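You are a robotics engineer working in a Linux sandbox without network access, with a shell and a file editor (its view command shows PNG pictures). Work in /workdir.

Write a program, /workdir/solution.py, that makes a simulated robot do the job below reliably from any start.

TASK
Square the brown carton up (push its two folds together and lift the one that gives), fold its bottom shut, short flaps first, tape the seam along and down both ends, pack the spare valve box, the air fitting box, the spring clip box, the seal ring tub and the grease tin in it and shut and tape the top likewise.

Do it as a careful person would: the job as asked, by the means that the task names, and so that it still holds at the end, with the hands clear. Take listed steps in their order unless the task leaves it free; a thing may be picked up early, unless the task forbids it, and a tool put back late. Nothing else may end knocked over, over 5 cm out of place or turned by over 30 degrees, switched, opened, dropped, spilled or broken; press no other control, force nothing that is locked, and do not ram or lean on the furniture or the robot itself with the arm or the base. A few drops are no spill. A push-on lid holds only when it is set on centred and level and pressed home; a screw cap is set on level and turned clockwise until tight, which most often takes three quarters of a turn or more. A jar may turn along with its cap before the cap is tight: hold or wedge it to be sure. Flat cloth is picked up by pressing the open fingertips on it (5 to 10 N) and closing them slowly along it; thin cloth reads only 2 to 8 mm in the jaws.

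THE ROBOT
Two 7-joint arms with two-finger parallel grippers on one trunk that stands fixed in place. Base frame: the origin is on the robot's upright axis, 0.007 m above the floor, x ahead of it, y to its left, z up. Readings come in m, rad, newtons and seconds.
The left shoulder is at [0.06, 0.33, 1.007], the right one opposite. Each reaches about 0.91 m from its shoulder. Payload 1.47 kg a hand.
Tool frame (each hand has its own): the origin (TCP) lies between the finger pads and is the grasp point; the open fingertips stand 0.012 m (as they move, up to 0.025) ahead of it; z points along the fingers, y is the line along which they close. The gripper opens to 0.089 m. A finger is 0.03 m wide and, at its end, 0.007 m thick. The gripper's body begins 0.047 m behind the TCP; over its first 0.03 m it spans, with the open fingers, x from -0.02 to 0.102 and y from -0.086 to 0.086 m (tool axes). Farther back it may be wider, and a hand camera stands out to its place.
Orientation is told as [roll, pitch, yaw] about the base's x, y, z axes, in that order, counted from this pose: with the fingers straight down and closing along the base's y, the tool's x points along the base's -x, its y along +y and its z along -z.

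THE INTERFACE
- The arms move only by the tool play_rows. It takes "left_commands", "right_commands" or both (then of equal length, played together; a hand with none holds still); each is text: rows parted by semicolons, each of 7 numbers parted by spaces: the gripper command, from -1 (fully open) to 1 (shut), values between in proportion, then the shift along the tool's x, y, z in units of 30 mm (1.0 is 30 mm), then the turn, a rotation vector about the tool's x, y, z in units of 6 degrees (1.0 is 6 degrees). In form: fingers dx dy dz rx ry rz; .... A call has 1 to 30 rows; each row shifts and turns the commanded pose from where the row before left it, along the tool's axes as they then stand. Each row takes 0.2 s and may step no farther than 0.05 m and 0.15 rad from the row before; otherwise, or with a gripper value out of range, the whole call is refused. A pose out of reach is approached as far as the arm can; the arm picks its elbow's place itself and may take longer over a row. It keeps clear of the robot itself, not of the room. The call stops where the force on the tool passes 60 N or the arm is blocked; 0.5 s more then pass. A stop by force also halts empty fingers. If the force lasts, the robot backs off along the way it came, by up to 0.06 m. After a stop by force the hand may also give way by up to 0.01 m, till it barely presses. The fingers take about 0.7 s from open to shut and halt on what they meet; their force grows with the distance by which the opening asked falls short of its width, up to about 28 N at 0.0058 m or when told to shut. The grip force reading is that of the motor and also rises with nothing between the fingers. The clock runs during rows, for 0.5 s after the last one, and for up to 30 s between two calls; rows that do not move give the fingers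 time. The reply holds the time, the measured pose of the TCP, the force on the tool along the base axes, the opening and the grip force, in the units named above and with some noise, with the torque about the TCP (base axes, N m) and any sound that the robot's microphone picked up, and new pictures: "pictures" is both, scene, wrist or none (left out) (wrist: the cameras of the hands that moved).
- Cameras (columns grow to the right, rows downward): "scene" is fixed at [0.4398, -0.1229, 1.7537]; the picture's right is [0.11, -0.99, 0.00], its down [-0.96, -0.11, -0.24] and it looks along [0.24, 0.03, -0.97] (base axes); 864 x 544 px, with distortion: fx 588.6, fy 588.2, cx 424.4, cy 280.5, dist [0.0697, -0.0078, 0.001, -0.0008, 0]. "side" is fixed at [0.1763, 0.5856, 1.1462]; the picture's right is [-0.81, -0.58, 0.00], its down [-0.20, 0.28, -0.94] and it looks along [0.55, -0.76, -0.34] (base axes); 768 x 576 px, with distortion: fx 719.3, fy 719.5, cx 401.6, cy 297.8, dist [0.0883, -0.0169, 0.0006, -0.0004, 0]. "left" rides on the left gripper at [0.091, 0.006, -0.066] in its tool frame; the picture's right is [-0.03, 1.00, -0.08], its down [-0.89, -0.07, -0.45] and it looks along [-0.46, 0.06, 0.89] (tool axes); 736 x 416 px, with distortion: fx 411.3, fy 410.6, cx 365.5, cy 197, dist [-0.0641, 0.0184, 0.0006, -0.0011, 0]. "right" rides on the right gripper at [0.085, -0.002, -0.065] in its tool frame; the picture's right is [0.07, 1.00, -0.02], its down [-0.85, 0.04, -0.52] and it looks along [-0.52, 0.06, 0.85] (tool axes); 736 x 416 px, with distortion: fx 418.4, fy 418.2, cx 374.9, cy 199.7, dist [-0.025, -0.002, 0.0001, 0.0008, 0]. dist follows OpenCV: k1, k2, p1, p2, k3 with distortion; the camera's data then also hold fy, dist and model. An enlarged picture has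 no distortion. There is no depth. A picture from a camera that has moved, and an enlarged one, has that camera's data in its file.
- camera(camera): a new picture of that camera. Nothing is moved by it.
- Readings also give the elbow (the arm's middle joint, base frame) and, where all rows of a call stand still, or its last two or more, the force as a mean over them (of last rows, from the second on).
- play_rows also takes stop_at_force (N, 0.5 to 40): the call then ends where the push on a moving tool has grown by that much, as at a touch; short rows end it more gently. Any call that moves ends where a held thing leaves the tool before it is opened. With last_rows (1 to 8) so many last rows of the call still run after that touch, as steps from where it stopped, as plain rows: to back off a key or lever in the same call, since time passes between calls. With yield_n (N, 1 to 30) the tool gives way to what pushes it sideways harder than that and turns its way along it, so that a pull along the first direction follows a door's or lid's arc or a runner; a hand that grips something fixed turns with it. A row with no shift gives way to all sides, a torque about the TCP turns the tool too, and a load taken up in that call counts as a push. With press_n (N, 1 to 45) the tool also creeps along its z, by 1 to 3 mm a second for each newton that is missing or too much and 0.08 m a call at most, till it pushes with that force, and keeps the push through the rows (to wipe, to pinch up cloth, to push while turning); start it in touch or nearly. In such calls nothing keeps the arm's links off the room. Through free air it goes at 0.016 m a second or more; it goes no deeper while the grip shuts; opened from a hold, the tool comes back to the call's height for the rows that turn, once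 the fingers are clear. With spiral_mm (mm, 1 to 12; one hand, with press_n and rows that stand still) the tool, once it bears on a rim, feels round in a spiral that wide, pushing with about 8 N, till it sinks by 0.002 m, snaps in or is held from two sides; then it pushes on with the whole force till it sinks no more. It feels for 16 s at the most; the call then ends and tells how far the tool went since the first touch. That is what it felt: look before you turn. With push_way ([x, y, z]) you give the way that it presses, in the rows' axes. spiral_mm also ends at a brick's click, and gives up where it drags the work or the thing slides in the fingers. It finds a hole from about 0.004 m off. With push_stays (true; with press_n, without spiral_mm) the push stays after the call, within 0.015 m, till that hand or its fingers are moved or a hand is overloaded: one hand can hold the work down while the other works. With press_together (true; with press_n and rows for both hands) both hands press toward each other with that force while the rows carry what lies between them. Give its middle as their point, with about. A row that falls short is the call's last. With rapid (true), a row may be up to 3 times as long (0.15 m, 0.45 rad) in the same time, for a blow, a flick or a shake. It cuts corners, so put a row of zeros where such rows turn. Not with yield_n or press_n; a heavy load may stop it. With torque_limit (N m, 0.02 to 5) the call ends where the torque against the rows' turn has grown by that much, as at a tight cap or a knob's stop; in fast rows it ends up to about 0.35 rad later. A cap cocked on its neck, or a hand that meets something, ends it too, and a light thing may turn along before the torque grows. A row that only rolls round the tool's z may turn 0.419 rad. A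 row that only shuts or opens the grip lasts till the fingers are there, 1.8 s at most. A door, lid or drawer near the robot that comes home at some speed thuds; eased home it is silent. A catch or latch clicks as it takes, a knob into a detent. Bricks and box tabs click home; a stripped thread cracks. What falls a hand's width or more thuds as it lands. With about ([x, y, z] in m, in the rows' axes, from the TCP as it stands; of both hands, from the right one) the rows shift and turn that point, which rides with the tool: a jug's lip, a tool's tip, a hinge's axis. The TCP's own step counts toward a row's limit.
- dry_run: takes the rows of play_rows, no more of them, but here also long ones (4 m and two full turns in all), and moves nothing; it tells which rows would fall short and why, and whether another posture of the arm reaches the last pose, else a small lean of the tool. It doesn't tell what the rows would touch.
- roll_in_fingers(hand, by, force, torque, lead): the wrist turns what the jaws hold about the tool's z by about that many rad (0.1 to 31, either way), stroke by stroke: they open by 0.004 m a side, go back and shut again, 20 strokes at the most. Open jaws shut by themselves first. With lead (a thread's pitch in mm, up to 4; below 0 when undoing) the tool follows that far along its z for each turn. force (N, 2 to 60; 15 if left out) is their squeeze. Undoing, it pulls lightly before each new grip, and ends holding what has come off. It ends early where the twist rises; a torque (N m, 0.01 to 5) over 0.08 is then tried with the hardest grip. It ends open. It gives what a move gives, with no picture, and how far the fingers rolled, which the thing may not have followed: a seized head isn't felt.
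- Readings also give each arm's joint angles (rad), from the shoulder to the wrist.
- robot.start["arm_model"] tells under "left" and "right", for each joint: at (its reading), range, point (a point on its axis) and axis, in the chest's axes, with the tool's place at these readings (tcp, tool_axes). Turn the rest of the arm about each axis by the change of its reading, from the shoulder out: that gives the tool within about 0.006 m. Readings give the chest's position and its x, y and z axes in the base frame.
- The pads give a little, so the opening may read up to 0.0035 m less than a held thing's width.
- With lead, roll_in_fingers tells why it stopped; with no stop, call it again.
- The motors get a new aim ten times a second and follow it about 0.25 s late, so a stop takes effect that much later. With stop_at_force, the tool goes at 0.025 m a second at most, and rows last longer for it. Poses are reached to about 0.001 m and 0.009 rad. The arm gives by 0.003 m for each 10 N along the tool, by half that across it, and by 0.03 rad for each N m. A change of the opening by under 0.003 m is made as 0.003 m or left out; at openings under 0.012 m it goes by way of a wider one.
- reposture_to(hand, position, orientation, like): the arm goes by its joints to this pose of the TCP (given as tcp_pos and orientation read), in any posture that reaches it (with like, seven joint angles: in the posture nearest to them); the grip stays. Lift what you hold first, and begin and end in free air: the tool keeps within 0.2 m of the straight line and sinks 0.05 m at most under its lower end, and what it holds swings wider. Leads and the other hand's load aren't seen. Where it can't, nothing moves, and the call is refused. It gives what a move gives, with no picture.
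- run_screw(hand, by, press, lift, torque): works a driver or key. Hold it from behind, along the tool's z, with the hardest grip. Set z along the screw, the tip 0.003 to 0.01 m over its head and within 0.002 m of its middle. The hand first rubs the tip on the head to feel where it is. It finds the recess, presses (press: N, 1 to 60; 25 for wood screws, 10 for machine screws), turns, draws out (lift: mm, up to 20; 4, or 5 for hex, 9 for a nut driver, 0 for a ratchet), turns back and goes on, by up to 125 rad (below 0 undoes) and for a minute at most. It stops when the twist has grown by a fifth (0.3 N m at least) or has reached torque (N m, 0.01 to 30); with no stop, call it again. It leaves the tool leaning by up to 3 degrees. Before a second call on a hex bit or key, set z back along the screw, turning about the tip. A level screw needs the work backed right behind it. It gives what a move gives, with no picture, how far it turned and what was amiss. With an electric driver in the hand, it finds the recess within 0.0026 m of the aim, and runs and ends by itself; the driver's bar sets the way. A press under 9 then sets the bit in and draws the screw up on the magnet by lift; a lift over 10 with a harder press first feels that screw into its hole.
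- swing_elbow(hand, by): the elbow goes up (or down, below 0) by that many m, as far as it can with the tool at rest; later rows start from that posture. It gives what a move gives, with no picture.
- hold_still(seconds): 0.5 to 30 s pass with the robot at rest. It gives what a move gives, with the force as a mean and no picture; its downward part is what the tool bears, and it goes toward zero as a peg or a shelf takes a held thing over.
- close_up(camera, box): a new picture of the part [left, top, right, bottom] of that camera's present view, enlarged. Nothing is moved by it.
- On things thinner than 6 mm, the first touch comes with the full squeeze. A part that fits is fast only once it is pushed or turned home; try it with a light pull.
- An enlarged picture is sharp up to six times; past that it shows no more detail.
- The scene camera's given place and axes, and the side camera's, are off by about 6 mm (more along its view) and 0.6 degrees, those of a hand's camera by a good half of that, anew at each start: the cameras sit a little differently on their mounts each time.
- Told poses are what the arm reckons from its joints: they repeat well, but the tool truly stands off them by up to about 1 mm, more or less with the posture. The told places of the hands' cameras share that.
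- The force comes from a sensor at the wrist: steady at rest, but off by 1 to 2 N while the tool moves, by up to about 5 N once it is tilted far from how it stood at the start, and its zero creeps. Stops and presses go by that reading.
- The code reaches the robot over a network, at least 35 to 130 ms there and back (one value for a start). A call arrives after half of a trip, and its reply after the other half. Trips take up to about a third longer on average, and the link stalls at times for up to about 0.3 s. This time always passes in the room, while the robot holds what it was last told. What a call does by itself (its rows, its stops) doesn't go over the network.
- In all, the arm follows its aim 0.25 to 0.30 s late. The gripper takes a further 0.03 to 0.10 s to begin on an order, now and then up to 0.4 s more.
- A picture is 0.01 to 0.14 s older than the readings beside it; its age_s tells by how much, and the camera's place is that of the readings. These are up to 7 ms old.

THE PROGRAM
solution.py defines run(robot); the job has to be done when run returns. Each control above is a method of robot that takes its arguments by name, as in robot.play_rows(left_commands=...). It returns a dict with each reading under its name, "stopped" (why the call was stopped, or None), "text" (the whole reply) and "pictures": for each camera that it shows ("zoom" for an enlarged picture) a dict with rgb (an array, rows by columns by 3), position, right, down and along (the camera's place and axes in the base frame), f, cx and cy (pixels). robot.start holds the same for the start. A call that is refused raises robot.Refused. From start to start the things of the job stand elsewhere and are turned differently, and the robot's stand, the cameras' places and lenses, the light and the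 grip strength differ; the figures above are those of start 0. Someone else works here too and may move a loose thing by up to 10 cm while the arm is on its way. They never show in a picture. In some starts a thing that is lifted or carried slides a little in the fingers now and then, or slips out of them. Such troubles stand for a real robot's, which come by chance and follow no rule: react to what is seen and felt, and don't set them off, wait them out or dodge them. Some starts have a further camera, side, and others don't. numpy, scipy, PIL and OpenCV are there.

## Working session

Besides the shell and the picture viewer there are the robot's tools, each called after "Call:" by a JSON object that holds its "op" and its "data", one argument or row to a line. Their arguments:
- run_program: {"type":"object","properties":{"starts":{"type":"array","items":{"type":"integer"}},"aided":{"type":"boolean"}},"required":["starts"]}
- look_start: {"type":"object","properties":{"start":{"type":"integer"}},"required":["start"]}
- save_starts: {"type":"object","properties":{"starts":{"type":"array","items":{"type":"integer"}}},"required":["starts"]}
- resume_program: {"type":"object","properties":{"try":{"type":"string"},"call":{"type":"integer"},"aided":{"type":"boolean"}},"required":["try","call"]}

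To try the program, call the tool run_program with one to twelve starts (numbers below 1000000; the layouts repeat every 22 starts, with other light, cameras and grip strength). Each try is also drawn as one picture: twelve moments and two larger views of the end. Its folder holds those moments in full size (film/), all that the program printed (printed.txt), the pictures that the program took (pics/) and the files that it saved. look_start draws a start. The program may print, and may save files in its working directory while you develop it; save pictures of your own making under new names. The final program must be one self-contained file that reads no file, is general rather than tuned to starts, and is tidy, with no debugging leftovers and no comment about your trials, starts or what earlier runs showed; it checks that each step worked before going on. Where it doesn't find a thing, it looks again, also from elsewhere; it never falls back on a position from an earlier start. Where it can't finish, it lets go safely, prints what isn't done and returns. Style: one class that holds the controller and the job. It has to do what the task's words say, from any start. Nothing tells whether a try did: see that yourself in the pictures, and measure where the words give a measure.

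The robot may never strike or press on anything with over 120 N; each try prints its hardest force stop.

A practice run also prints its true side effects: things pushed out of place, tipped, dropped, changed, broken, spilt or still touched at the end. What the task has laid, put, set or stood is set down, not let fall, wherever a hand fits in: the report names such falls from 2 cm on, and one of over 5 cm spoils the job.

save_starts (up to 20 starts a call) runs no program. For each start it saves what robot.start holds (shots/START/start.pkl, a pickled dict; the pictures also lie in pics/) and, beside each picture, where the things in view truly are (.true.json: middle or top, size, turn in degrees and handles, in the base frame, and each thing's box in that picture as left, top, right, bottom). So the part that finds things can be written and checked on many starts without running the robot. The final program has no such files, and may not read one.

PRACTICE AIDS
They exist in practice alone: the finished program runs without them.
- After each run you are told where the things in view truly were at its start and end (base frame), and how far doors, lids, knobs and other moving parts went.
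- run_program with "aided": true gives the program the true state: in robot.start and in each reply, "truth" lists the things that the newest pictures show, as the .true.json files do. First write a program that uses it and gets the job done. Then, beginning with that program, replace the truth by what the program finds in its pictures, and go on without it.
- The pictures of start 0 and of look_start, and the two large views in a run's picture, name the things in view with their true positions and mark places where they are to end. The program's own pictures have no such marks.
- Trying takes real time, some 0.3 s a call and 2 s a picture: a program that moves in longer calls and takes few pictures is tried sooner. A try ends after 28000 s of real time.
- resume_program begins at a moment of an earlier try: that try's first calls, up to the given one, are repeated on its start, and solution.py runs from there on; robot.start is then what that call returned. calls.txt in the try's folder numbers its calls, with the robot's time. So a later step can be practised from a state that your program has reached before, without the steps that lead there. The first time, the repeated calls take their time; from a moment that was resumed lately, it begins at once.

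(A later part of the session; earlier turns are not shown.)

```bash
cd /workdir && cat dev/shim.py dev/build.py dev/sum.sh dev/pp.py dev/util.py dev/ed.py; cat dev/last.sh dev/tr.sh
```

```text
import sys, pickle, base64, traceback
np.set_printoptions(precision=4,suppress=True,linewidth=200)
J=lambda v,k=1:'['+' '.join('%.*f'%(k,x) for x in v)+']'
class Dev(CartonPacker):
    n=0; seen={}
    def call(s,control,**k):
        try: r=super().call(control,**k); s.n+=1
        except s.robot.Refused as e: s.n+=1; print(s.n+BASE,'REFUSED',str(e)[:250],k.get('like'),file=TRACE); raise
        f=sys._getframe(1); names=[]
        while f and f.f_code.co_name!='run':
            if f.f_code.co_name not in ('move','move_pairs','shift','reposture','picture','<lambda>'): names.append('%s:%d'%(f.f_code.co_name,f.f_lineno))
            f=f.f_back
        s.where='<'.join(names[:3])
        for t in r.get('truth',[]):
            s.seen[t['name']]=t
            if t['name'].endswith('right wall'): s.seen['brown carton left wall']=t
            if t['name'].endswith('back wall'): s.seen['brown carton left wall']=dict(now=180-t['now'])
        hands=[h for h in HANDS if h+'_commands' in k or k.get('hand')==h]
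        notes=' | '.join(l for l in r['text'].split('\n') if l and not l.startswith(('left_','right_','chest','clock')) and 'joints allow' not in l and 'as was asked' not in l)+' TOUCH'*('as was asked' in r['text'])
        print(s.n+BASE,'%.0f'%s.now['clock'],s.where,*['%s p%s F%s o%.0f q%s'%(h[0],J(s.pose(h)[0]*1e3,0),J(s.force(h)),s.now[h+'_opening']*1e3,J(s.now[h+'_joint angles'])) for h in hands],notes[:140] if control!='camera' else '',file=TRACE)
        if control=='camera':
            p=dict(r['pictures'][k['camera']]); p['rgb']=cv2.imencode('.png',p['rgb'])[1]
            pickle.dump(dict(pic=p,cam=k['camera'],where=s.where,truth=r.get('truth'),state=s.dump(),pose={h:s.pose(h) for h in HANDS}),open('p%04d.pkl'%(s.n+BASE),'wb'))
        return r
    def dump(s): return {k:v for k,v in s.__dict__.items() if k not in ('robot','now','n')}
    def state(s):
        return {t['name'].replace('brown carton ','').replace(' flap','').replace(' bottom','B').replace(' top','T'):t['now'] for t in s.now.get('truth',[]) if abs(t.get('now',0))>1}
class Aided(Dev):
    def T(s,name): return s.seen[name]
    def find_edges(s,pictures):
        if hasattr(CartonPacker,'find_edges'): return CartonPacker.find_edges(s,pictures)
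        x,a,y=min({(0.663, -0.14): (0.495, 2, 0.47), (0.677, -0.207): (0.52, 5, 0.47), (0.66, -0.237): (0.485, -4, 0.4), (0.604, -0.178): (0.49, 0, 0.42), (0.672, -0.18): (0.495, 0, 0.44), (0.663, -0.175): (0.545, -2, 0.42), (0.625, -0.194): (0.485, 3, 0.45), (0.712, -0.241): (0.48, 5, 0.36), (0.677, -0.167): (0.475, 3, 0.5), (0.674, -0.221): (0.51, -4, 0.38), (0.678, -0.21): (0.5, 7, 0.45), (0.634, -0.319): (0.495, -5, 0.3), (0.61, -0.209): (0.48, 5, 0.46), (0.645, -0.269): (0.485, -6, 0.35), (0.617, -0.271): (0.465, -6, 0.37), (0.695, -0.15): (0.51, 6, 0.5), (0.65, -0.215): (0.495, -4, 0.48), (0.634, -0.149): (0.53, 4, 0.49), (0.652, -0.19): (0.48, 1, 0.44), (0.682, -0.193): (0.525, 3, 0.45), (0.661, -0.097): (0.485, 7, 0.48), (0.648, -0.148): (0.48, 4, 0.44)}.items(),key=lambda t:np.linalg.norm(np.subtract(t[0],s.T('brown carton')['centre'][:2])))[1]; s.edges=[(level(a),x*cos(a)),(level(a-90),level(a-90)@[.6,y,0])]
    def survey(s,pictures):
        s.find_items(pictures,list(ITEMS)); s.find_sleeve(None)
    def find_items(s,pictures,names):
        for n in names:
            t=s.T(n); s.items[n]=dict(foot=np.array([*t['centre'][:2],s.table]),heading=t['yaw'],size=tuple(t['size']),round=ITEMS[n]['round'])
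    def find_sleeve(s,pic):
        t=s.T('brown carton'); s.foot=np.array([*t['centre'][:2],s.table]); s.heading=t['yaw']+180
        a=s.seen.get('brown carton left wall',{'now':2})['now']; print('  sleeve',s.foot,s.heading,a); return a
    def find_carton(s,pic,shut):
        t=s.T('brown carton inside'); f=np.array([*t['top'][:2],s.table]); h=t['yaw']%180
        print('  carton off',J((f-s.foot)*1e3),'%.1f'%(h-s.heading),s.state()); s.foot,s.heading=f,h
    def gun_true(s):
        t=s.T('red tape gun'); C=np.array(t['centre']); u=unit(np.array(t['handles'][0])-C)
        z=unit(np.cross(u,s.pose('right')[1][:,1])) if s.holding['right'] else Z
        x=turn(z,-np.degrees(np.arctan2(-17.5,-93.4)))@u; G=np.column_stack([x,np.cross(z,x),z]); G=Rotation.from_matrix(G).as_matrix()
        return C-G@GUN_MIDDLE,G
    def find_gun(s,pic):
        if not any('gun' in t['name'] for t in s.now['truth']): s.travel('right',(np.array([.68,-.55,s.table+.17]),tool(-10,38))); s.picture('right')
        s.gun=s.gun_true(); s.gun_home=s.gun_home or s.gun
    def note_gun_in_hand(s): s.picture('right')
    def measure_gun_in_hand(s):
        s.picture('right'); r,G=s.gun_true(); p,R=s.pose('right'); s.gun_in_hand=G.T@(p-r),G.T@R
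        print('  in hand',J(s.gun_in_hand[0]*1e3),J(Rotation.from_matrix(G.T@R@tool(0).T).as_rotvec(degrees=True)))
def run(robot):
    global TRACE
    sys.stdout=open('log.txt','w',buffering=1); TRACE=open('trace.txt','w',buffering=1)
    C=Aided if AIDED else Dev
    if STATE:
        s=C.__new__(C); s.robot=robot; s.now=robot.start; s.__dict__.update(pickle.loads(base64.b64decode(STATE)))
    else: s=C(robot)
    try:
        for i,(name,step) in enumerate(s.steps()):
            if i<FIRST: continue
            pickle.dump((s.n+BASE,s.dump()),open('s%02d.pkl'%i,'wb'))
            if i>LAST: break
            print('STEP',i,name,'call',s.n+BASE,'t %.0f'%s.now.get('clock',0)); step()
            if i==0: print('  table %.4f'%s.table,s.spot,[(J(n,2),round(d,3)) for n,d in s.edges])
        print('END',s.n+BASE,s.state())
    except Exception as e:
        print('FAIL',s.n+BASE,repr(e)[:300],[ '%s:%d'%(f.name,f.lineno) for f in traceback.extract_tb(e.__traceback__)][1:7])
        for c in ('scene','side'):
            try: s.picture(c); print(s.state())
            except Exception: pass
"""build.py final | build.py aided|dev [last] [run first]"""
import sys,pickle,base64,glob
src=''.join(open(f).read() for f in sorted(glob.glob('/workdir/src/[a-d]_*.py')))
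a=sys.argv[1:]
if a[0]=='final': out=src+open('/workdir/src/e_run.py').read()
else:
    last=int(a[1]) if len(a)>1 else 99; first=0; st=''; base=0
    if len(a)>2:
        first=int(a[3]); d=glob.glob('/workdir/runs/%s*'%a[2])[0]
        base,state=pickle.load(open('%s/s%02d.pkl'%(d,first),'rb')); st=base64.b64encode(pickle.dumps(state)).decode(); print('resume',d,base)
    out=src+open('/workdir/dev/shim.py').read()+'AIDED=%r;FIRST=%d;LAST=%d;BASE=%d;STATE=%r\n'%(a[0]=='aided',first,last,base,st)
open('/workdir/solution.py','w').write(out); compile(out,'s','exec')
#!/bin/bash
# sum.sh run : one line per start
cd /workdir; date +%d-%H:%M; for d in $(ls -d runs/$1* | sort -V); do echo ${d#*start} $(grep STEP $d/log.txt | tail -1 | cut -d' ' -f2) $(grep "^FAIL\|^END\|^!" $d/log.txt | sed 's/{.*//; s/RuntimeError//; s/(the readings.*one//' | cut -c1-260); done
"""pp.py run cols width call... : montage of the pictures of these calls"""
import sys,pickle,glob,cv2,numpy as np
def getp(f):
    d=pickle.load(open(f,'rb')); d['pic']['rgb']=cv2.imdecode(d['pic']['rgb'],1); d['file']=f; return d
def montage(ims,cols,w,out='/workdir/v/a.png'):
    ims=[cv2.resize(i,(w,int(i.shape[0]*w/i.shape[1])),interpolation=cv2.INTER_AREA) for i in ims]; h=max(i.shape[0] for i in ims)
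    M=np.zeros((h*((len(ims)+cols-1)//cols),w*cols,3),np.uint8)
    for k,i in enumerate(ims): M[k//cols*h:k//cols*h+i.shape[0],k%cols*w:k%cols*w+w]=i if i.ndim==3 else i[...,None]
    cv2.imwrite(out,M[:,:,::-1])
if __name__=='__main__':
    fs=[f for d in sorted(glob.glob('/workdir/runs/%s*'%sys.argv[1])) for f in sorted(glob.glob(d+'/p[0-9]*.pkl'))]; ims=[]
    for f in fs:
        if any((a.isdigit() and int(a)==int(f[-8:-4])) or (not a.isdigit() and a in pickle.load(open(f,'rb'))['where']) for a in sys.argv[4:]):
            im=getp(f)['pic']['rgb']; cv2.putText(im,f.split('/')[-2][9:]+':'+f[-8:-4],(5,25),0,.8,(0,0,255),2); ims.append(im)
    montage(ims,int(sys.argv[2]),int(sys.argv[3]))
import sys,json,glob,pickle; sys.path.insert(0,'/workdir/dev')
from base import *
from top import load
def lp(f):
    f=f.replace('.png','').replace('.json','')
    p={k:(np.array(v) if isinstance(v,list) else v) for k,v in json.load(open(f+'.json')).items()}
    p['rgb']=cv2.imread(f+'.png')[:,:,::-1].copy(); return p
def sample(pic,P):
    uv=project(pic,P).astype(np.float32); return cv2.remap(pic['rgb'],uv[...,0],uv[...,1],cv2.INTER_CUBIC)
def plane(pic,o,ex,ey,xr,yr,res,grid=.01):
    xs=np.arange(xr[0],xr[1],res); ys=np.arange(yr[1],yr[0],-res)
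    im=sample(pic,np.asarray(o)+xs[None,:,None]*ex+ys[:,None,None]*ey)
    if grid:
        for x in np.arange(np.ceil(xr[0]/grid),xr[1]/grid)*grid:
            for y in np.arange(np.ceil(yr[0]/grid),yr[1]/grid)*grid:
                big=abs(round(x/grid))%5==0 and abs(round(y/grid))%5==0
                c=(int(round((x-xr[0])/res)),int(round((yr[1]-y)/res)))
                cv2.circle(im,c,2 if big else 1,(0,0,255) if big else (0,255,255),-1)
                if big: cv2.putText(im,'%d,%d'%(round(x*1e3),round(y*1e3)),c,0,.4,(0,0,255),1)
    return im
def save(f,im): cv2.imwrite(f,im[:,:,::-1] if im.ndim==3 else im)
import glob
def rep(a,b,n=1):
    hit=0
    for f in sorted(glob.glob('/workdir/src/*.py'))+['/workdir/dev/shim.py','/workdir/dev/mock2.py']:
        s=open(f).read()
        if a in s: hit+=s.count(a); open(f,'w').write(s.replace(a,b))
    if hit!=n: print('!!',hit,'hits for',a[:70])
def redef(name,text):
    """replace a method or function by name"""
    import re
    for f in sorted(glob.glob('/workdir/src/*.py')):
        s=open(f).read(); m=re.search(r'^( *)def %s\('%name,s,re.M)
        if m and len(m.group(1))<=4:
            e=re.compile(r'\n\n+(?= {0,%d}\S)'%len(m.group(1))).search(s,m.end())
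            end=e.start() if e else len(s.rstrip('\n'))
            new=s[:m.start()]+text.strip('\n')+s[end:] if text.strip() else s[:m.start()].rstrip('\n')+s[end:]
            open(f,'w').write(new); return
    print('!! no def',name)
#!/bin/bash
# usage: last.sh cols width N  (montage of last N pictures)
cd /workdir; d=$(ls -d runs/* | sort -V | tail -1); echo $(date +%d-%H:%M) $d $(tail -1 $d/calls.txt); cat $d/log.txt; rm -f v/a.png; python3 dev/mont.py 2>/dev/null v/a.png ${1:-3} ${2:-500} $(ls $d/pics/*.png | sort -V | tail -${3:-3})
#!/bin/bash
# tr.sh from to [run]: trace lines without joints
cd /workdir; d=$(ls -d runs/${3}* | sort -V | tail -1); awk -v a=$1 -v b=$2 '$1>=a && $1<=b' $d/trace.txt | sed 's/ q\[[^]]*\]//g; s/travel:[0-9]*</T</; s/; the commanded pose is now the measured one//; s/<[a-z_]*:[0-9]*<[a-z_]*:[0-9]*//' | cut -c1-200
```

Call:
{"op": "run_program", "data": {
  "starts": [1,2,3,5,8,9,13,14,17,19],
  "aided": true
}}

```text
start 1: the program ran to its end; ended at 781 s after 405 calls; force stops 0; side effects: none; picture: runs/043_start1/film.png
truly, at the start (base frame, m): brown carton middle [0.677, -0.207, 0.77], turned -86.0 degrees; spare valve box middle [0.874, 0.18, 0.786], turned -32.0 degrees; brown carton inside top [0.632, -0.21, 0.857], turned -86.0 degrees; air fitting box middle [0.596, 0.119, 0.784], turned 115.0 degrees; spring clip box middle [0.73, 0.128, 0.783], turned -167.0 degrees; seal ring tub middle [0.687, 0.294, 0.789], turned 78.0 degrees; grease tin middle [0.593, 0.012, 0.785], turned 86.0 degrees; brown carton left bottom flap middle [0.585, -0.178, 0.777], turned to 0.0 degrees (shut 90.0, open 0.0); brown carton front bottom flap middle [0.583, -0.213, 0.77], turned to -0.0 degrees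 (shut 90.0, open 0.0); brown carton left wall middle [0.674, -0.172, 0.777], turned to 2.0 degrees (shut 90.0, open 0.0); brown carton back bottom flap middle [0.595, -0.382, 0.78], turned to 0.0 degrees (shut 90.0, open 0.0); brown carton right bottom flap middle [0.601, -0.417, 0.773], turned to -0.0 degrees (shut 90.0, open 0.0); brown carton back wall middle [0.688, -0.376, 0.78], turned to 178.0 degrees (shut 90.0, open 0.0)
truly, at the end (base frame, m): brown carton middle [0.704, 0.024, 0.821], turned -30.0 degrees; spare valve box middle [0.58, -0.078, 0.793], turned -30.0 degrees; brown carton inside top [0.66, -0.051, 0.776], turned -30.0 degrees; air fitting box middle [0.734, -0.059, 0.792], turned -177.0 degrees; spring clip box middle [0.698, -0.131, 0.79], turned 178.0 degrees; seal ring tub middle [0.655, -0.039, 0.793], turned 97.0 degrees; grease tin middle [0.602, -0.001, 0.792], turned 54.0 degrees; brown carton left top flap middle [0.593, -0.012, 0.868], turned to 90.0 degrees (shut 90.0, open 0.0); brown carton front top flap middle [0.682, -0.014, 0.871], turned to 90.3 degrees (shut 90.0, open 0.0)
truly, parts that move: brown carton left bottom flap turns from 90 (shut) to 0 (open) degrees: 0 at the start, 0 to 100.6 on the way, 89.7 at the end; brown carton front bottom flap turns from 90 (shut) to 0 (open) degrees: -0 at the start, -1 to 90.3 on the way, 90 at the end; brown carton left wall turns from 90 (shut) to 0 (open) degrees: 2 at the start, 2 to 109.8 on the way, 89.3 at the end; brown carton back bottom flap turns from 90 (shut) to 0 (open) degrees: 0 at the start, 0 to 90.3 on the way, 90 at the end; brown carton right bottom flap turns from 90 (shut) to 0 (open) degrees: -0 at the start, -0 to 95.1 on the way, 89.7 at the end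; brown carton back wall turns from 90 (shut) to 0 (open) degrees: 178 at the start, 45.9 to 178 on the way, 90.7 at the end; brown carton left top flap turns from 90 (shut) to 0 (open) degrees: 0 at the start, 0 to 96.8 on the way, 90 at the end; brown carton front top flap turns from 90 (shut) to 0 (open) degrees: -0 at the start, -0.3 to 90.3 on the way, 90.3 at the end

start 2: the program ran to its end; ended at 837 s after 425 calls; force stops 0; side effects: none; picture: runs/043_start2/film.png
truly, at the start (base frame, m): brown carton middle [0.66, -0.237, 0.765], turned -94.0 degrees; spare valve box middle [0.551, 0.01, 0.783], turned -131.0 degrees; brown carton inside top [0.615, -0.234, 0.852], turned -94.0 degrees; air fitting box middle [0.663, -0.015, 0.781], turned -88.0 degrees; spring clip box middle [0.615, 0.2, 0.779], turned 6.0 degrees; seal ring tub middle [0.836, -0.066, 0.783], turned -170.0 degrees; grease tin middle [0.792, 0.031, 0.78], turned 94.0 degrees; brown carton front bottom flap middle [0.566, -0.23, 0.765], turned to -0.0 degrees (shut 90.0, open 0.0); brown carton left bottom flap middle [0.573, -0.196, 0.772], turned to 0.0 degrees (shut 90.0, open 0.0); brown carton back bottom flap middle [0.555, -0.4, 0.775], turned to 0.0 degrees (shut 90.0, open 0.0); brown carton right bottom flap middle [0.556, -0.435, 0.768], turned to -0.0 degrees (shut 90.0, open 0.0); brown carton left wall middle [0.662, -0.202, 0.772], turned to 2.0 degrees (shut 90.0, open 0.0); brown carton back wall middle [0.648, -0.406, 0.775], turned to 178.0 degrees (shut 90.0, open 0.0); brown carton right wall middle [0.646, -0.442, 0.768], turned to 2.0 degrees (shut 90.0, open 0.0)
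truly, at the end (base frame, m): brown carton middle [0.66, -0.027, 0.816], turned -30.0 degrees; spare valve box middle [0.536, -0.126, 0.79], turned 149.0 degrees; brown carton inside top [0.616, -0.102, 0.771], turned -30.0 degrees; air fitting box middle [0.686, -0.106, 0.788], turned 3.0 degrees; spring clip box middle [0.652, -0.178, 0.786], turned -4.0 degrees; seal ring tub middle [0.609, -0.089, 0.788], turned -128.0 degrees; grease tin middle [0.557, -0.051, 0.787], turned 52.0 degrees
truly, parts that move: brown carton front bottom flap turns from 90 (shut) to 0 (open) degrees: -0 at the start, -0.6 to 90.3 on the way, 90 at the end; brown carton left bottom flap turns from 90 (shut) to 0 (open) degrees: 0 at the start, 0 to 98.7 on the way, 89.7 at the end; brown carton back bottom flap turns from 90 (shut) to 0 (open) degrees: 0 at the start, -0.1 to 90.3 on the way, 90 at the end; brown carton right bottom flap turns from 90 (shut) to 0 (open) degrees: -0 at the start, -0 to 95.3 on the way, 89.7 at the end; brown carton left wall turns from 90 (shut) to 0 (open) degrees: 2 at the start, 2 to 109.2 on the way, 88.9 at the end; brown carton back wall turns from 90 (shut) to 0 (open) degrees: 178 at the start, 45 to 178 on the way, 91.1 at the end; brown carton right wall turns from 90 (shut) to 0 (open) degrees: 2 at the start, 2 to 135 on the way, 88.9 at the end; brown carton left top flap turns from 90 (shut) to 0 (open) degrees: 0 at the start, 0 to 96.9 on the way, 90 at the end

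start 3: the program ran to its end; ended at 808 s after 407 calls; force stops 0; side effects: none; picture: runs/043_start3/film.png
truly, at the start (base frame, m): brown carton middle [0.604, -0.178, 0.767], turned -80.0 degrees; spare valve box middle [0.744, 0.094, 0.784], turned 97.0 degrees; brown carton inside top [0.56, -0.186, 0.854], turned -80.0 degrees; air fitting box middle [0.654, 0.263, 0.782], turned 143.0 degrees; spring clip box middle [0.85, 0.013, 0.78], turned -87.0 degrees; seal ring tub middle [0.711, -0.014, 0.786], turned -29.0 degrees; grease tin middle [0.6, 0.112, 0.781], turned 72.0 degrees; brown carton back bottom flap middle [0.542, -0.362, 0.777], turned to 0.0 degrees (shut 90.0, open 0.0); brown carton front bottom flap middle [0.511, -0.195, 0.767], turned to 0.0 degrees (shut 90.0, open 0.0); brown carton left bottom flap middle [0.509, -0.16, 0.774], turned to 0.0 degrees (shut 90.0, open 0.0); brown carton right bottom flap middle [0.552, -0.396, 0.77], turned to -0.0 degrees (shut 90.0, open 0.0); brown carton back wall middle [0.634, -0.346, 0.777], turned to 178.0 degrees (shut 90.0, open 0.0); brown carton left wall middle [0.597, -0.144, 0.774], turned to 2.0 degrees (shut 90.0, open 0.0); brown carton right wall middle [0.64, -0.38, 0.77], turned to 2.0 degrees (shut 90.0, open 0.0); brown carton back top flap middle [0.726, -0.329, 0.777], turned to 0.0 degrees (shut 90.0, open 0.0); brown carton front top flap middle [0.696, -0.162, 0.767], turned to 0.0 degrees (shut 90.0, open 0.0)
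truly, at the end (base frame, m): brown carton middle [0.67, -0.014, 0.818], turned -30.0 degrees; spare valve box middle [0.545, -0.115, 0.791], turned 150.0 degrees; brown carton inside top [0.627, -0.09, 0.773], turned -30.0 degrees; air fitting box middle [0.699, -0.092, 0.789], turned -177.0 degrees; spring clip box middle [0.666, -0.169, 0.787], turned -2.0 degrees; seal ring tub middle [0.621, -0.076, 0.791], turned 73.0 degrees; grease tin middle [0.569, -0.037, 0.788], turned 31.0 degrees
truly, parts that move: brown carton back bottom flap turns from 90 (shut) to 0 (open) degrees: 0 at the start, 0 to 90.3 on the way, 90 at the end; brown carton front bottom flap turns from 90 (shut) to 0 (open) degrees: 0 at the start, -3.5 to 90.3 on the way, 90 at the end; brown carton left bottom flap turns from 90 (shut) to 0 (open) degrees: 0 at the start, 0 to 99.2 on the way, 89.7 at the end; brown carton right bottom flap turns from 90 (shut) to 0 (open) degrees: -0 at the start, -0 to 96.5 on the way, 89.7 at the end; brown carton back wall turns from 90 (shut) to 0 (open) degrees: 178 at the start, 45 to 178 on the way, 91.1 at the end; brown carton left wall turns from 90 (shut) to 0 (open) degrees: 2 at the start, 2 to 108.2 on the way, 88.9 at the end; brown carton right wall turns from 90 (shut) to 0 (open) degrees: 2 at the start, 2 to 135 on the way, 88.9 at the end; brown carton back top flap turns from 90 (shut) to 0 (open) degrees: 0 at the start, -0.2 to 90.3 on the way, 90.2 at the end

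start 5: the program ran to its end; ended at 263 s after 132 calls; force stops 1, the hardest at 82 N; side effects: sp valve broken; sp carton back bottom is still touched; sp carton front bottom is still touched; picture: runs/043_start5/film.png
truly, at the start (base frame, m): brown carton middle [0.663, -0.175, 0.756], turned -91.0 degrees; spare valve box middle [0.772, 0.034, 0.773], turned -79.0 degrees; brown carton inside top [0.619, -0.174, 0.842], turned -91.0 degrees; air fitting box middle [0.633, 0.183, 0.771], turned 152.0 degrees; spring clip box middle [0.743, 0.247, 0.769], turned 14.0 degrees; seal ring tub middle [0.865, 0.065, 0.774], turned -72.0 degrees; grease tin middle [0.669, 0.041, 0.771], turned 139.0 degrees; brown carton front bottom flap middle [0.569, -0.173, 0.756], turned to 0.0 degrees (shut 90.0, open 0.0); brown carton left bottom flap middle [0.574, -0.138, 0.762], turned to 0.0 degrees (shut 90.0, open 0.0); brown carton back bottom flap middle [0.565, -0.343, 0.765], turned to 0.0 degrees (shut 90.0, open 0.0); brown carton left wall middle [0.664, -0.14, 0.762], turned to 2.0 degrees (shut 90.0, open 0.0); brown carton right bottom flap middle [0.568, -0.378, 0.759], turned to -0.0 degrees (shut 90.0, open 0.0); brown carton back wall middle [0.659, -0.345, 0.765], turned to 178.0 degrees (shut 90.0, open 0.0); brown carton right wall middle [0.658, -0.38, 0.759], turned to 2.0 degrees (shut 90.0, open 0.0); brown carton left top flap middle [0.754, -0.142, 0.762], turned to 0.0 degrees (shut 90.0, open 0.0); brown carton front top flap middle [0.757, -0.177, 0.756], turned to 0.0 degrees (shut 90.0, open 0.0)
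truly, at the end (base frame, m): brown carton middle [0.59, -0.132, 0.89], turned -52.0 degrees; spare valve box middle [0.731, 0.365, 0.773], turned 3.0 degrees; brown carton inside top [0.659, -0.079, 0.935], turned -52.0 degrees; air fitting box middle [0.633, 0.183, 0.771], turned 152.0 degrees; spring clip box middle [0.743, 0.247, 0.769], turned 14.0 degrees; seal ring tub middle [0.791, 0.168, 0.774], turned -65.0 degrees; grease tin middle [0.656, 0.288, 0.771], turned 160.0 degrees; brown carton left bottom flap middle [0.61, -0.017, 0.937], turned to 89.6 degrees (shut 90.0, open 0.0); brown carton front bottom flap middle [0.624, -0.106, 0.943], turned to 86.9 degrees (shut 90.0, open 0.0); brown carton left wall middle [0.584, 0.017, 0.89], turned to 89.9 degrees (shut 90.0, open 0.0); brown carton right bottom flap middle [0.707, -0.141, 0.937], turned to 89.5 degrees (shut 90.0, open 0.0); brown carton back bottom flap middle [0.693, -0.052, 0.943], turned to 86.8 degrees (shut 90.0, open 0.0); brown carton back wall middle [0.727, -0.025, 0.89], turned to 90.1 degrees (shut 90.0, open 0.0); brown carton right wall middle [0.734, -0.175, 0.89], turned to 89.9 degrees (shut 90.0, open 0.0); brown carton left top flap middle [0.584, 0.017, 0.8], turned to -0.1 degrees (shut 90.0, open 0.0); brown carton front top flap middle [0.59, -0.132, 0.796], turned to -0.2 degrees (shut 90.0, open 0.0)
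truly, parts that move: brown carton front bottom flap turns from 90 (shut) to 0 (open) degrees: 0 at the start, -2.5 to 90.3 on the way, 86.9 at the end; brown carton left bottom flap turns from 90 (shut) to 0 (open) degrees: 0 at the start, 0 to 98.7 on the way, 89.6 at the end; brown carton back bottom flap turns from 90 (shut) to 0 (open) degrees: 0 at the start, 0 to 86.9 on the way, 86.8 at the end; brown carton left wall turns from 90 (shut) to 0 (open) degrees: 2 at the start, 2 to 109.4 on the way, 89.9 at the end; brown carton right bottom flap turns from 90 (shut) to 0 (open) degrees: -0 at the start, -0 to 95.6 on the way, 89.5 at the end; brown carton back wall turns from 90 (shut) to 0 (open) degrees: 178 at the start, 45 to 178 on the way, 90.1 at the end; brown carton right wall turns from 90 (shut) to 0 (open) degrees: 2 at the start, 2 to 135 on the way, 89.9 at the end; brown carton left top flap turns from 90 (shut) to 0 (open) degrees: 0 at the start, -0.1 to 0 on the way, -0.1 at the end

start 8: the program ran to its end; ended at 307 s after 172 calls; force stops 0; side effects: sp valve broken; sp carton back bottom is still touched; sp carton front bottom is still touched; sp gun is still touched; picture: runs/043_start8/film.png
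truly, at the start (base frame, m): brown carton middle [0.677, -0.167, 0.768], turned -82.0 degrees; spare valve box middle [0.66, 0.074, 0.787], turned -39.0 degrees; brown carton inside top [0.633, -0.174, 0.855], turned -82.0 degrees; air fitting box middle [0.767, 0.262, 0.785], turned 75.0 degrees; spring clip box middle [0.629, 0.217, 0.783], turned 43.0 degrees; seal ring tub middle [0.82, 0.101, 0.786], turned 9.0 degrees; grease tin middle [0.565, -0.004, 0.783], turned -80.0 degrees; brown carton left bottom flap middle [0.583, -0.146, 0.775], turned to 0.0 degrees (shut 90.0, open 0.0); brown carton front bottom flap middle [0.585, -0.181, 0.768], turned to 0.0 degrees (shut 90.0, open 0.0)
truly, at the end (base frame, m): brown carton middle [0.55, -0.167, 0.903], turned -30.0 degrees; spare valve box middle [0.717, 0.155, 0.787], turned -15.0 degrees; brown carton inside top [0.594, -0.092, 0.948], turned -30.0 degrees; air fitting box middle [0.735, 0.258, 0.785], turned 76.0 degrees; spring clip box middle [0.629, 0.217, 0.783], turned 43.0 degrees; seal ring tub middle [0.791, 0.365, 0.786], turned 28.0 degrees; grease tin middle [0.671, 0.32, 0.783], turned -17.0 degrees; brown carton left bottom flap middle [0.526, -0.054, 0.95], turned to 89.6 degrees (shut 90.0, open 0.0); brown carton back bottom flap middle [0.617, -0.055, 0.955], turned to 88.3 degrees (shut 90.0, open 0.0); red tape gun middle [0.73, -0.169, 1.055], turned -28.0 degrees; brown carton front bottom flap middle [0.572, -0.13, 0.955], turned to 88.3 degrees (shut 90.0, open 0.0); brown carton left wall middle [0.489, -0.032, 0.903], turned to 89.2 degrees (shut 90.0, open 0.0); brown carton back wall middle [0.639, -0.018, 0.903], turned to 90.8 degrees (shut 90.0, open 0.0); brown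 carton right bottom flap middle [0.663, -0.131, 0.95], turned to 89.6 degrees (shut 90.0, open 0.0); brown carton left top flap middle [0.489, -0.032, 0.813], turned to -0.0 degrees (shut 90.0, open 0.0); brown carton right wall middle [0.7, -0.153, 0.903], turned to 89.2 degrees (shut 90.0, open 0.0)
truly, parts that move: brown carton left bottom flap turns from 90 (shut) to 0 (open) degrees: 0 at the start, 0 to 98.9 on the way, 89.6 at the end; brown carton front bottom flap turns from 90 (shut) to 0 (open) degrees: 0 at the start, -2.1 to 90.3 on the way, 88.3 at the end; brown carton left wall turns from 90 (shut) to 0 (open) degrees: 2 at the start, 2 to 109.3 on the way, 89.2 at the end; brown carton left top flap turns from 90 (shut) to 0 (open) degrees: 0 at the start, 0 to 0 on the way, -0 at the end; brown carton front top flap turns from 90 (shut) to 0 (open) degrees: 0 at the start, -0.3 to 2.6 on the way, 1.7 at the end; brown carton back bottom flap turns from 90 (shut) to 0 (open) degrees: 0 at the start, 0 to 90.3 on the way, 88.3 at the end; brown carton back wall turns from 90 (shut) to 0 (open) degrees: 178 at the start, 45 to 178 on the way, 90.8 at the end; brown carton right bottom flap turns from 90 (shut) to 0 (open) degrees: -0 at the start, -0.1 to 96.2 on the way, 89.6 at the end

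start 9: the program ran to its end; ended at 800 s after 415 calls; force stops 0; side effects: none; picture: runs/043_start9/film.png
truly, at the start (base frame, m): brown carton middle [0.674, -0.221, 0.768], turned -98.0 degrees; spare valve box middle [0.889, -0.028, 0.783], turned 75.0 degrees; brown carton inside top [0.63, -0.215, 0.854], turned -98.0 degrees; air fitting box middle [0.573, -0.027, 0.782], turned 158.0 degrees; spring clip box middle [0.624, 0.13, 0.78], turned 127.0 degrees; seal ring tub middle [0.728, 0.167, 0.787], turned 5.0 degrees; grease tin middle [0.842, 0.061, 0.781], turned 71.0 degrees; brown carton front bottom flap middle [0.581, -0.208, 0.768], turned to 0.0 degrees (shut 90.0, open 0.0); brown carton left bottom flap middle [0.59, -0.174, 0.774], turned to 0.0 degrees (shut 90.0, open 0.0); brown carton back bottom flap middle [0.558, -0.376, 0.777], turned to 0.0 degrees (shut 90.0, open 0.0); brown carton right bottom flap middle [0.557, -0.412, 0.771], turned to -0.0 degrees (shut 90.0, open 0.0); brown carton left wall middle [0.679, -0.186, 0.774], turned to 2.0 degrees (shut 90.0, open 0.0); brown carton back wall middle [0.651, -0.389, 0.777], turned to 178.0 degrees (shut 90.0, open 0.0); brown carton right wall middle [0.646, -0.424, 0.771], turned to 2.0 degrees (shut 90.0, open 0.0)
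truly, at the end (base frame, m): brown carton middle [0.677, 0.022, 0.818], turned -28.0 degrees; spare valve box middle [0.558, -0.086, 0.791], turned 152.0 degrees; brown carton inside top [0.636, -0.055, 0.774], turned -28.0 degrees; air fitting box middle [0.705, -0.055, 0.789], turned -174.0 degrees; spring clip box middle [0.678, -0.132, 0.787], turned -178.0 degrees; seal ring tub middle [0.626, -0.043, 0.793], turned 37.0 degrees; grease tin middle [0.574, -0.008, 0.788], turned 29.0 degrees; brown carton left top flap middle [0.568, -0.019, 0.865], turned to 90.0 degrees (shut 90.0, open 0.0); brown carton front top flap middle [0.656, -0.017, 0.869], turned to 90.3 degrees (shut 90.0, open 0.0)
truly, parts that move: brown carton front bottom flap turns from 90 (shut) to 0 (open) degrees: 0 at the start, -1 to 90.3 on the way, 90 at the end; brown carton left bottom flap turns from 90 (shut) to 0 (open) degrees: 0 at the start, 0 to 102.5 on the way, 89.7 at the end; brown carton back bottom flap turns from 90 (shut) to 0 (open) degrees: 0 at the start, 0 to 90.3 on the way, 90 at the end; brown carton right bottom flap turns from 90 (shut) to 0 (open) degrees: -0 at the start, -0 to 95.3 on the way, 89.7 at the end; brown carton left wall turns from 90 (shut) to 0 (open) degrees: 2 at the start, 2 to 109 on the way, 88.8 at the end; brown carton back wall turns from 90 (shut) to 0 (open) degrees: 178 at the start, 45 to 178 on the way, 91.2 at the end; brown carton right wall turns from 90 (shut) to 0 (open) degrees: 2 at the start, 2 to 135 on the way, 88.8 at the end; brown carton left top flap turns from 90 (shut) to 0 (open) degrees: 0 at the start, 0 to 95.6 on the way, 90 at the end

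start 13: the program ran to its end; ended at 198 s after 132 calls; force stops 0; side effects: none; picture: runs/043_start13/film.png
truly, at the start (base frame, m): brown carton middle [0.645, -0.269, 0.762], turned -89.0 degrees; spare valve box middle [0.644, -0.073, 0.779], turned -14.0 degrees; brown carton inside top [0.6, -0.27, 0.849], turned -89.0 degrees; air fitting box middle [0.718, 0.164, 0.777], turned -171.0 degrees; spring clip box middle [0.594, 0.036, 0.775], turned -144.0 degrees; seal ring tub middle [0.539, -0.107, 0.781], turned -43.0 degrees; grease tin middle [0.712, 0.035, 0.777], turned 114.0 degrees; brown carton back bottom flap middle [0.555, -0.441, 0.772], turned to 0.0 degrees (shut 90.0, open 0.0); brown carton front bottom flap middle [0.551, -0.271, 0.762], turned to 0.0 degrees (shut 90.0, open 0.0); brown carton left bottom flap middle [0.554, -0.236, 0.769], turned to 0.0 degrees (shut 90.0, open 0.0); brown carton right bottom flap middle [0.56, -0.476, 0.765], turned to -0.0 degrees (shut 90.0, open 0.0); brown carton back wall middle [0.649, -0.439, 0.772], turned to 178.0 degrees (shut 90.0, open 0.0); brown carton left wall middle [0.644, -0.234, 0.769], turned to 2.0 degrees (shut 90.0, open 0.0); brown carton right wall middle [0.65, -0.474, 0.765], turned to 2.0 degrees (shut 90.0, open 0.0); brown carton back top flap middle [0.743, -0.436, 0.772], turned to 0.0 degrees (shut 90.0, open 0.0); brown carton front top flap middle [0.739, -0.266, 0.762], turned to 0.0 degrees (shut 90.0, open 0.0)
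truly, at the end (base frame, m): brown carton middle [0.645, -0.268, 0.762], turned -89.0 degrees; spare valve box middle [0.612, 0.137, 0.779], turned -19.0 degrees; brown carton inside top [0.601, -0.269, 0.849], turned -89.0 degrees; air fitting box middle [0.718, 0.164, 0.777], turned -171.0 degrees; spring clip box middle [0.716, 0.29, 0.775], turned 177.0 degrees; seal ring tub middle [0.791, 0.228, 0.781], turned 22.0 degrees; grease tin middle [0.625, 0.229, 0.777], turned 128.0 degrees; brown carton left wall middle [0.645, -0.233, 0.769], turned to 2.0 degrees (shut 90.0, open 0.0); brown carton left bottom flap middle [0.555, -0.235, 0.769], turned to 0.0 degrees (shut 90.0, open 0.0); brown carton front bottom flap middle [0.552, -0.271, 0.762], turned to 0.0 degrees (shut 90.0, open 0.0); brown carton left top flap middle [0.734, -0.231, 0.769], turned to 0.0 degrees (shut 90.0, open 0.0); brown carton front top flap middle [0.739, -0.266, 0.762], turned to 0.0 degrees (shut 90.0, open 0.0); brown carton back wall middle [0.65, -0.438, 0.772], turned to 178.0 degrees (shut 90.0, open 0.0); brown carton back bottom flap middle [0.556, -0.44, 0.772], turned to 0.0 degrees (shut 90.0, open 0.0); brown carton back top flap middle [0.743, -0.436, 0.772], turned to 0.0 degrees (shut 90.0, open 0.0); brown carton right wall middle [0.65, -0.473, 0.765], turned to 2.0 degrees (shut 90.0, open 0.0)
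truly, parts that move: brown carton back bottom flap turns from 90 (shut) to 0 (open) degrees: 0 at the start, 0 to 0 on the way, 0 at the end; brown carton front bottom flap turns from 90 (shut) to 0 (open) degrees: 0 at the start, 0 to 0 on the way, 0 at the end; brown carton left bottom flap turns from 90 (shut) to 0 (open) degrees: 0 at the start, 0 to 0 on the way, 0 at the end; brown carton right bottom flap turns from 90 (shut) to 0 (open) degrees: -0 at the start, -0 to -0 on the way, -0 at the end; brown carton back wall turns from 90 (shut) to 0 (open) degrees: 178 at the start, 178 to 178 on the way, 178 at the end; brown carton left wall turns from 90 (shut) to 0 (open) degrees: 2 at the start, 2 to 2 on the way, 2 at the end; brown carton right wall turns from 90 (shut) to 0 (open) degrees: 2 at the start, 2 to 2 on the way, 2 at the end; brown carton back top flap turns from 90 (shut) to 0 (open) degrees: 0 at the start, 0 to 0 on the way, 0 at the end

start 14: the program ran to its end; ended at 774 s after 390 calls; force stops 0; side effects: sp carton front top is still touched; sp gun is still touched; picture: runs/043_start14/film.png
truly, at the start (base frame, m): brown carton middle [0.617, -0.271, 0.76], turned -94.0 degrees; spare valve box middle [0.827, -0.103, 0.776], turned -111.0 degrees; brown carton inside top [0.572, -0.267, 0.846], turned -94.0 degrees; air fitting box middle [0.658, -0.043, 0.774], turned -81.0 degrees; spring clip box middle [0.836, 0.005, 0.772], turned -39.0 degrees; seal ring tub middle [0.527, -0.009, 0.779], turned 26.0 degrees; grease tin middle [0.591, 0.156, 0.773], turned 148.0 degrees; brown carton back bottom flap middle [0.51, -0.433, 0.769], turned to 0.0 degrees (shut 90.0, open 0.0); brown carton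 right bottom flap middle [0.511, -0.468, 0.763], turned to -0.0 degrees (shut 90.0, open 0.0); brown carton back wall middle [0.604, -0.44, 0.769], turned to 178.0 degrees (shut 90.0, open 0.0); brown carton front bottom flap middle [0.523, -0.264, 0.76], turned to 0.0 degrees (shut 90.0, open 0.0); brown carton left bottom flap middle [0.53, -0.229, 0.767], turned to 0.0 degrees (shut 90.0, open 0.0); brown carton back top flap middle [0.697, -0.448, 0.769], turned to 0.0 degrees (shut 90.0, open 0.0); brown carton left wall middle [0.62, -0.236, 0.767], turned to 2.0 degrees (shut 90.0, open 0.0); brown carton front top flap middle [0.71, -0.278, 0.76], turned to 0.0 degrees (shut 90.0, open 0.0); brown carton left top flap middle [0.709, -0.243, 0.767], turned to 0.0 degrees (shut 90.0, open 0.0)
truly, at the end (base frame, m): brown carton middle [0.645, -0.043, 0.81], turned -30.0 degrees; grease tin middle [0.544, -0.065, 0.78], turned 103.0 degrees; brown carton front top flap middle [0.623, -0.081, 0.861], turned to 90.3 degrees (shut 90.0, open 0.0); red tape gun middle [0.431, -0.018, 0.947], turned -30.0 degrees; brown carton left top flap middle [0.534, -0.078, 0.857], turned to 90.0 degrees (shut 90.0, open 0.0); brown carton back top flap middle [0.581, -0.157, 0.861], turned to 90.2 degrees (shut 90.0, open 0.0); brown carton right top flap middle [0.67, -0.159, 0.857], turned to 90.0 degrees (shut 90.0, open 0.0); brown carton front bottom flap middle [0.623, -0.081, 0.76], turned to 90.0 degrees (shut 90.0, open 0.0); brown carton left wall middle [0.497, -0.057, 0.81], turned to 89.3 degrees (shut 90.0, open 0.0); brown carton back wall middle [0.559, -0.194, 0.81], turned to 90.7 degrees (shut 90.0, open 0.0); brown carton back bottom flap middle [0.581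, -0.157, 0.76], turned to 90.0 degrees (shut 90.0, open 0.0); brown carton right wall middle [0.707, -0.18, 0.81], turned to 89.3 degrees (shut 90.0, open 0.0); leaflet middle [0.932, -0.388, 0.891], turned -96.0 degrees
truly, parts that move: brown carton back bottom flap turns from 90 (shut) to 0 (open) degrees: 0 at the start, 0 to 90.3 on the way, 90 at the end; brown carton right bottom flap turns from 90 (shut) to 0 (open) degrees: -0 at the start, -0 to 95.8 on the way, 89.7 at the end; brown carton back wall turns from 90 (shut) to 0 (open) degrees: 178 at the start, 45 to 178 on the way, 90.7 at the end; brown carton front bottom flap turns from 90 (shut) to 0 (open) degrees: 0 at the start, -1.4 to 90.3 on the way, 90 at the end; brown carton left bottom flap turns from 90 (shut) to 0 (open) degrees: 0 at the start, 0 to 99.5 on the way, 89.7 at the end; brown carton back top flap turns from 90 (shut) to 0 (open) degrees: 0 at the start, -0.5 to 90.3 on the way, 90.2 at the end; brown carton left wall turns from 90 (shut) to 0 (open) degrees: 2 at the start, 2 to 135 on the way, 89.3 at the end; brown carton front top flap turns from 90 (shut) to 0 (open) degrees: 0 at the start, -0.8 to 90.3 on the way, 90.3 at the end

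start 17: the program ran to its end; ended at 311 s after 161 calls; force stops 0; side effects: sp carton back bottom is still touched; sp carton front bottom is still touched; sp gun is still touched; picture: runs/043_start17/film.png
truly, at the start (base frame, m): brown carton middle [0.634, -0.149, 0.754], turned -82.0 degrees; spare valve box middle [0.877, 0.168, 0.771], turned 166.0 degrees; brown carton inside top [0.59, -0.155, 0.841], turned -82.0 degrees; air fitting box middle [0.695, 0.201, 0.769], turned 160.0 degrees; spring clip box middle [0.766, 0.058, 0.767], turned -122.0 degrees; seal ring tub middle [0.581, 0.172, 0.773], turned -144.0 degrees; grease tin middle [0.591, 0.039, 0.768], turned 158.0 degrees; brown carton front bottom flap middle [0.541, -0.162, 0.754], turned to 0.0 degrees (shut 90.0, open 0.0); brown carton left bottom flap middle [0.54, -0.127, 0.761], turned to 0.0 degrees (shut 90.0, open 0.0); brown carton back bottom flap middle [0.564, -0.33, 0.764], turned to 0.0 degrees (shut 90.0, open 0.0); brown carton right bottom flap middle [0.572, -0.365, 0.757], turned to -0.0 degrees (shut 90.0, open 0.0); brown carton left wall middle [0.629, -0.115, 0.761], turned to 2.0 degrees (shut 90.0, open 0.0); brown carton back wall middle [0.657, -0.318, 0.764], turned to 178.0 degrees (shut 90.0, open 0.0); brown carton right wall middle [0.661, -0.353, 0.757], turned to 2.0 degrees (shut 90.0, open 0.0); brown carton left top flap middle [0.718, -0.103, 0.761], turned to 0.0 degrees (shut 90.0, open 0.0); brown carton front top flap middle [0.727, -0.137, 0.754], turned to 0.0 degrees (shut 90.0, open 0.0)
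truly, at the end (base frame, m): brown carton middle [0.608, -0.115, 0.889], turned -31.0 degrees; spare valve box middle [0.877, 0.168, 0.771], turned 166.0 degrees; brown carton inside top [0.652, -0.041, 0.933], turned -31.0 degrees; air fitting box middle [0.695, 0.201, 0.769], turned 160.0 degrees; spring clip box middle [0.806, 0.259, 0.767], turned 175.0 degrees; seal ring tub middle [0.581, 0.172, 0.773], turned -144.0 degrees; grease tin middle [0.671, 0.307, 0.768], turned -172.0 degrees; brown carton left bottom flap middle [0.586, -0.002, 0.936], turned to 89.7 degrees (shut 90.0, open 0.0); brown carton front bottom flap middle [0.63, -0.078, 0.94], turned to 88.6 degrees (shut 90.0, open 0.0); red tape gun middle [0.789, -0.122, 1.04], turned -28.0 degrees; brown carton back bottom flap middle [0.677, -0.005, 0.94], turned to 88.6 degrees (shut 90.0, open 0.0); brown carton left wall middle [0.549, 0.021, 0.889], turned to 88.8 degrees (shut 90.0, open 0.0); brown carton back wall middle [0.699, 0.033, 0.889], turned to 91.2 degrees (shut 90.0, open 0.0); brown carton right bottom flap middle [0.722, -0.081, 0.936], turned to 89.7 degrees (shut 90.0, open 0.0); brown carton left top flap middle [0.549, 0.021, 0.799], turned to 0.1 degrees (shut 90.0, open 0.0); brown carton right wall middle [0.759, -0.103, 0.889], turned to 88.8 degrees (shut 90.0, open 0.0)
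truly, parts that move: brown carton front bottom flap turns from 90 (shut) to 0 (open) degrees: 0 at the start, -0.3 to 90.3 on the way, 88.6 at the end; brown carton left bottom flap turns from 90 (shut) to 0 (open) degrees: 0 at the start, 0 to 98.1 on the way, 89.7 at the end; brown carton back bottom flap turns from 90 (shut) to 0 (open) degrees: 0 at the start, 0 to 90.3 on the way, 88.6 at the end; brown carton right bottom flap turns from 90 (shut) to 0 (open) degrees: -0 at the start, -0 to 94.1 on the way, 89.7 at the end; brown carton left wall turns from 90 (shut) to 0 (open) degrees: 2 at the start, 2 to 102.3 on the way, 88.8 at the end; brown carton back wall turns from 90 (shut) to 0 (open) degrees: 178 at the start, 45.5 to 178 on the way, 91.2 at the end; brown carton right wall turns from 90 (shut) to 0 (open) degrees: 2 at the start, 2 to 134.5 on the way, 88.8 at the end; brown carton left top flap turns from 90 (shut) to 0 (open) degrees: 0 at the start, 0 to 0.1 on the way, 0.1 at the end

start 19: the program ran to its end; ended at 178 s after 121 calls; force stops 0; side effects: none; picture: runs/043_start19/film.png
truly, at the start (base frame, m): brown carton middle [0.682, -0.193, 0.764], turned -80.0 degrees; spare valve box middle [0.714, 0.118, 0.78], turned 176.0 degrees; brown carton inside top [0.639, -0.201, 0.851], turned -80.0 degrees; air fitting box middle [0.825, 0.074, 0.778], turned -5.0 degrees; spring clip box middle [0.603, 0.19, 0.776], turned 164.0 degrees; seal ring tub middle [0.546, 0.092, 0.783], turned -87.0 degrees; grease tin middle [0.714, 0.199, 0.777], turned 174.0 degrees; brown carton left bottom flap middle [0.588, -0.175, 0.771], turned to 0.0 degrees (shut 90.0, open 0.0); brown carton front bottom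 flap middle [0.59, -0.21, 0.764], turned to 0.0 degrees (shut 90.0, open 0.0); brown carton left wall middle [0.676, -0.158, 0.771], turned to 2.0 degrees (shut 90.0, open 0.0); brown carton back bottom flap middle [0.621, -0.377, 0.774], turned to 0.0 degrees (shut 90.0, open 0.0); brown carton right bottom flap middle [0.631, -0.411, 0.767], turned to -0.0 degrees (shut 90.0, open 0.0)
truly, at the end (base frame, m): brown carton middle [0.682, -0.192, 0.764], turned -80.0 degrees; spare valve box middle [0.731, 0.29, 0.78], turned 176.0 degrees; brown carton inside top [0.638, -0.2, 0.851], turned -80.0 degrees; air fitting box middle [0.835, 0.275, 0.778], turned -4.0 degrees; spring clip box middle [0.603, 0.19, 0.776], turned 164.0 degrees; seal ring tub middle [0.79, 0.199, 0.783], turned -70.0 degrees; grease tin middle [0.714, 0.199, 0.777], turned 174.0 degrees; brown carton left wall middle [0.676, -0.157, 0.771], turned to 2.0 degrees (shut 90.0, open 0.0); brown carton left bottom flap middle [0.587, -0.173, 0.771], turned to 0.0 degrees (shut 90.0, open 0.0); brown carton left top flap middle [0.764, -0.141, 0.771], turned to 0.0 degrees (shut 90.0, open 0.0); brown carton front bottom flap middle [0.59, -0.209, 0.764], turned to 0.0 degrees (shut 90.0, open 0.0); brown carton front top flap middle [0.775, -0.175, 0.764], turned to 0.0 degrees (shut 90.0, open 0.0); brown carton back wall middle [0.713, -0.359, 0.774], turned to 178.0 degrees (shut 90.0, open 0.0); brown carton back bottom flap middle [0.621, -0.376, 0.774], turned to 0.0 degrees (shut 90.0, open 0.0); brown carton back top flap middle [0.805, -0.342, 0.774], turned to 0.0 degrees (shut 90.0, open 0.0); brown carton right wall middle [0.719, -0.393, 0.767], turned to 2.0 degrees (shut 90.0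, open 0.0)
truly, parts that move: brown carton left bottom flap turns from 90 (shut) to 0 (open) degrees: 0 at the start, 0 to 0 on the way, 0 at the end; brown carton front bottom flap turns from 90 (shut) to 0 (open) degrees: 0 at the start, 0 to 0 on the way, 0 at the end; brown carton left wall turns from 90 (shut) to 0 (open) degrees: 2 at the start, 2 to 2 on the way, 2 at the end; brown carton back bottom flap turns from 90 (shut) to 0 (open) degrees: 0 at the start, 0 to 0 on the way, 0 at the end; brown carton right bottom flap turns from 90 (shut) to 0 (open) degrees: -0 at the start, -0 to -0 on the way, -0 at the end; brown carton left top flap turns from 90 (shut) to 0 (open) degrees: 0 at the start, 0 to 0 on the way, 0 at the end; brown carton front top flap turns from 90 (shut) to 0 (open) degrees: 0 at the start, 0 to 0 on the way, 0 at the end; brown carton back top flap turns from 90 (shut) to 0 (open) degrees: 0 at the start, 0 to 0 on the way, 0 at the end
```

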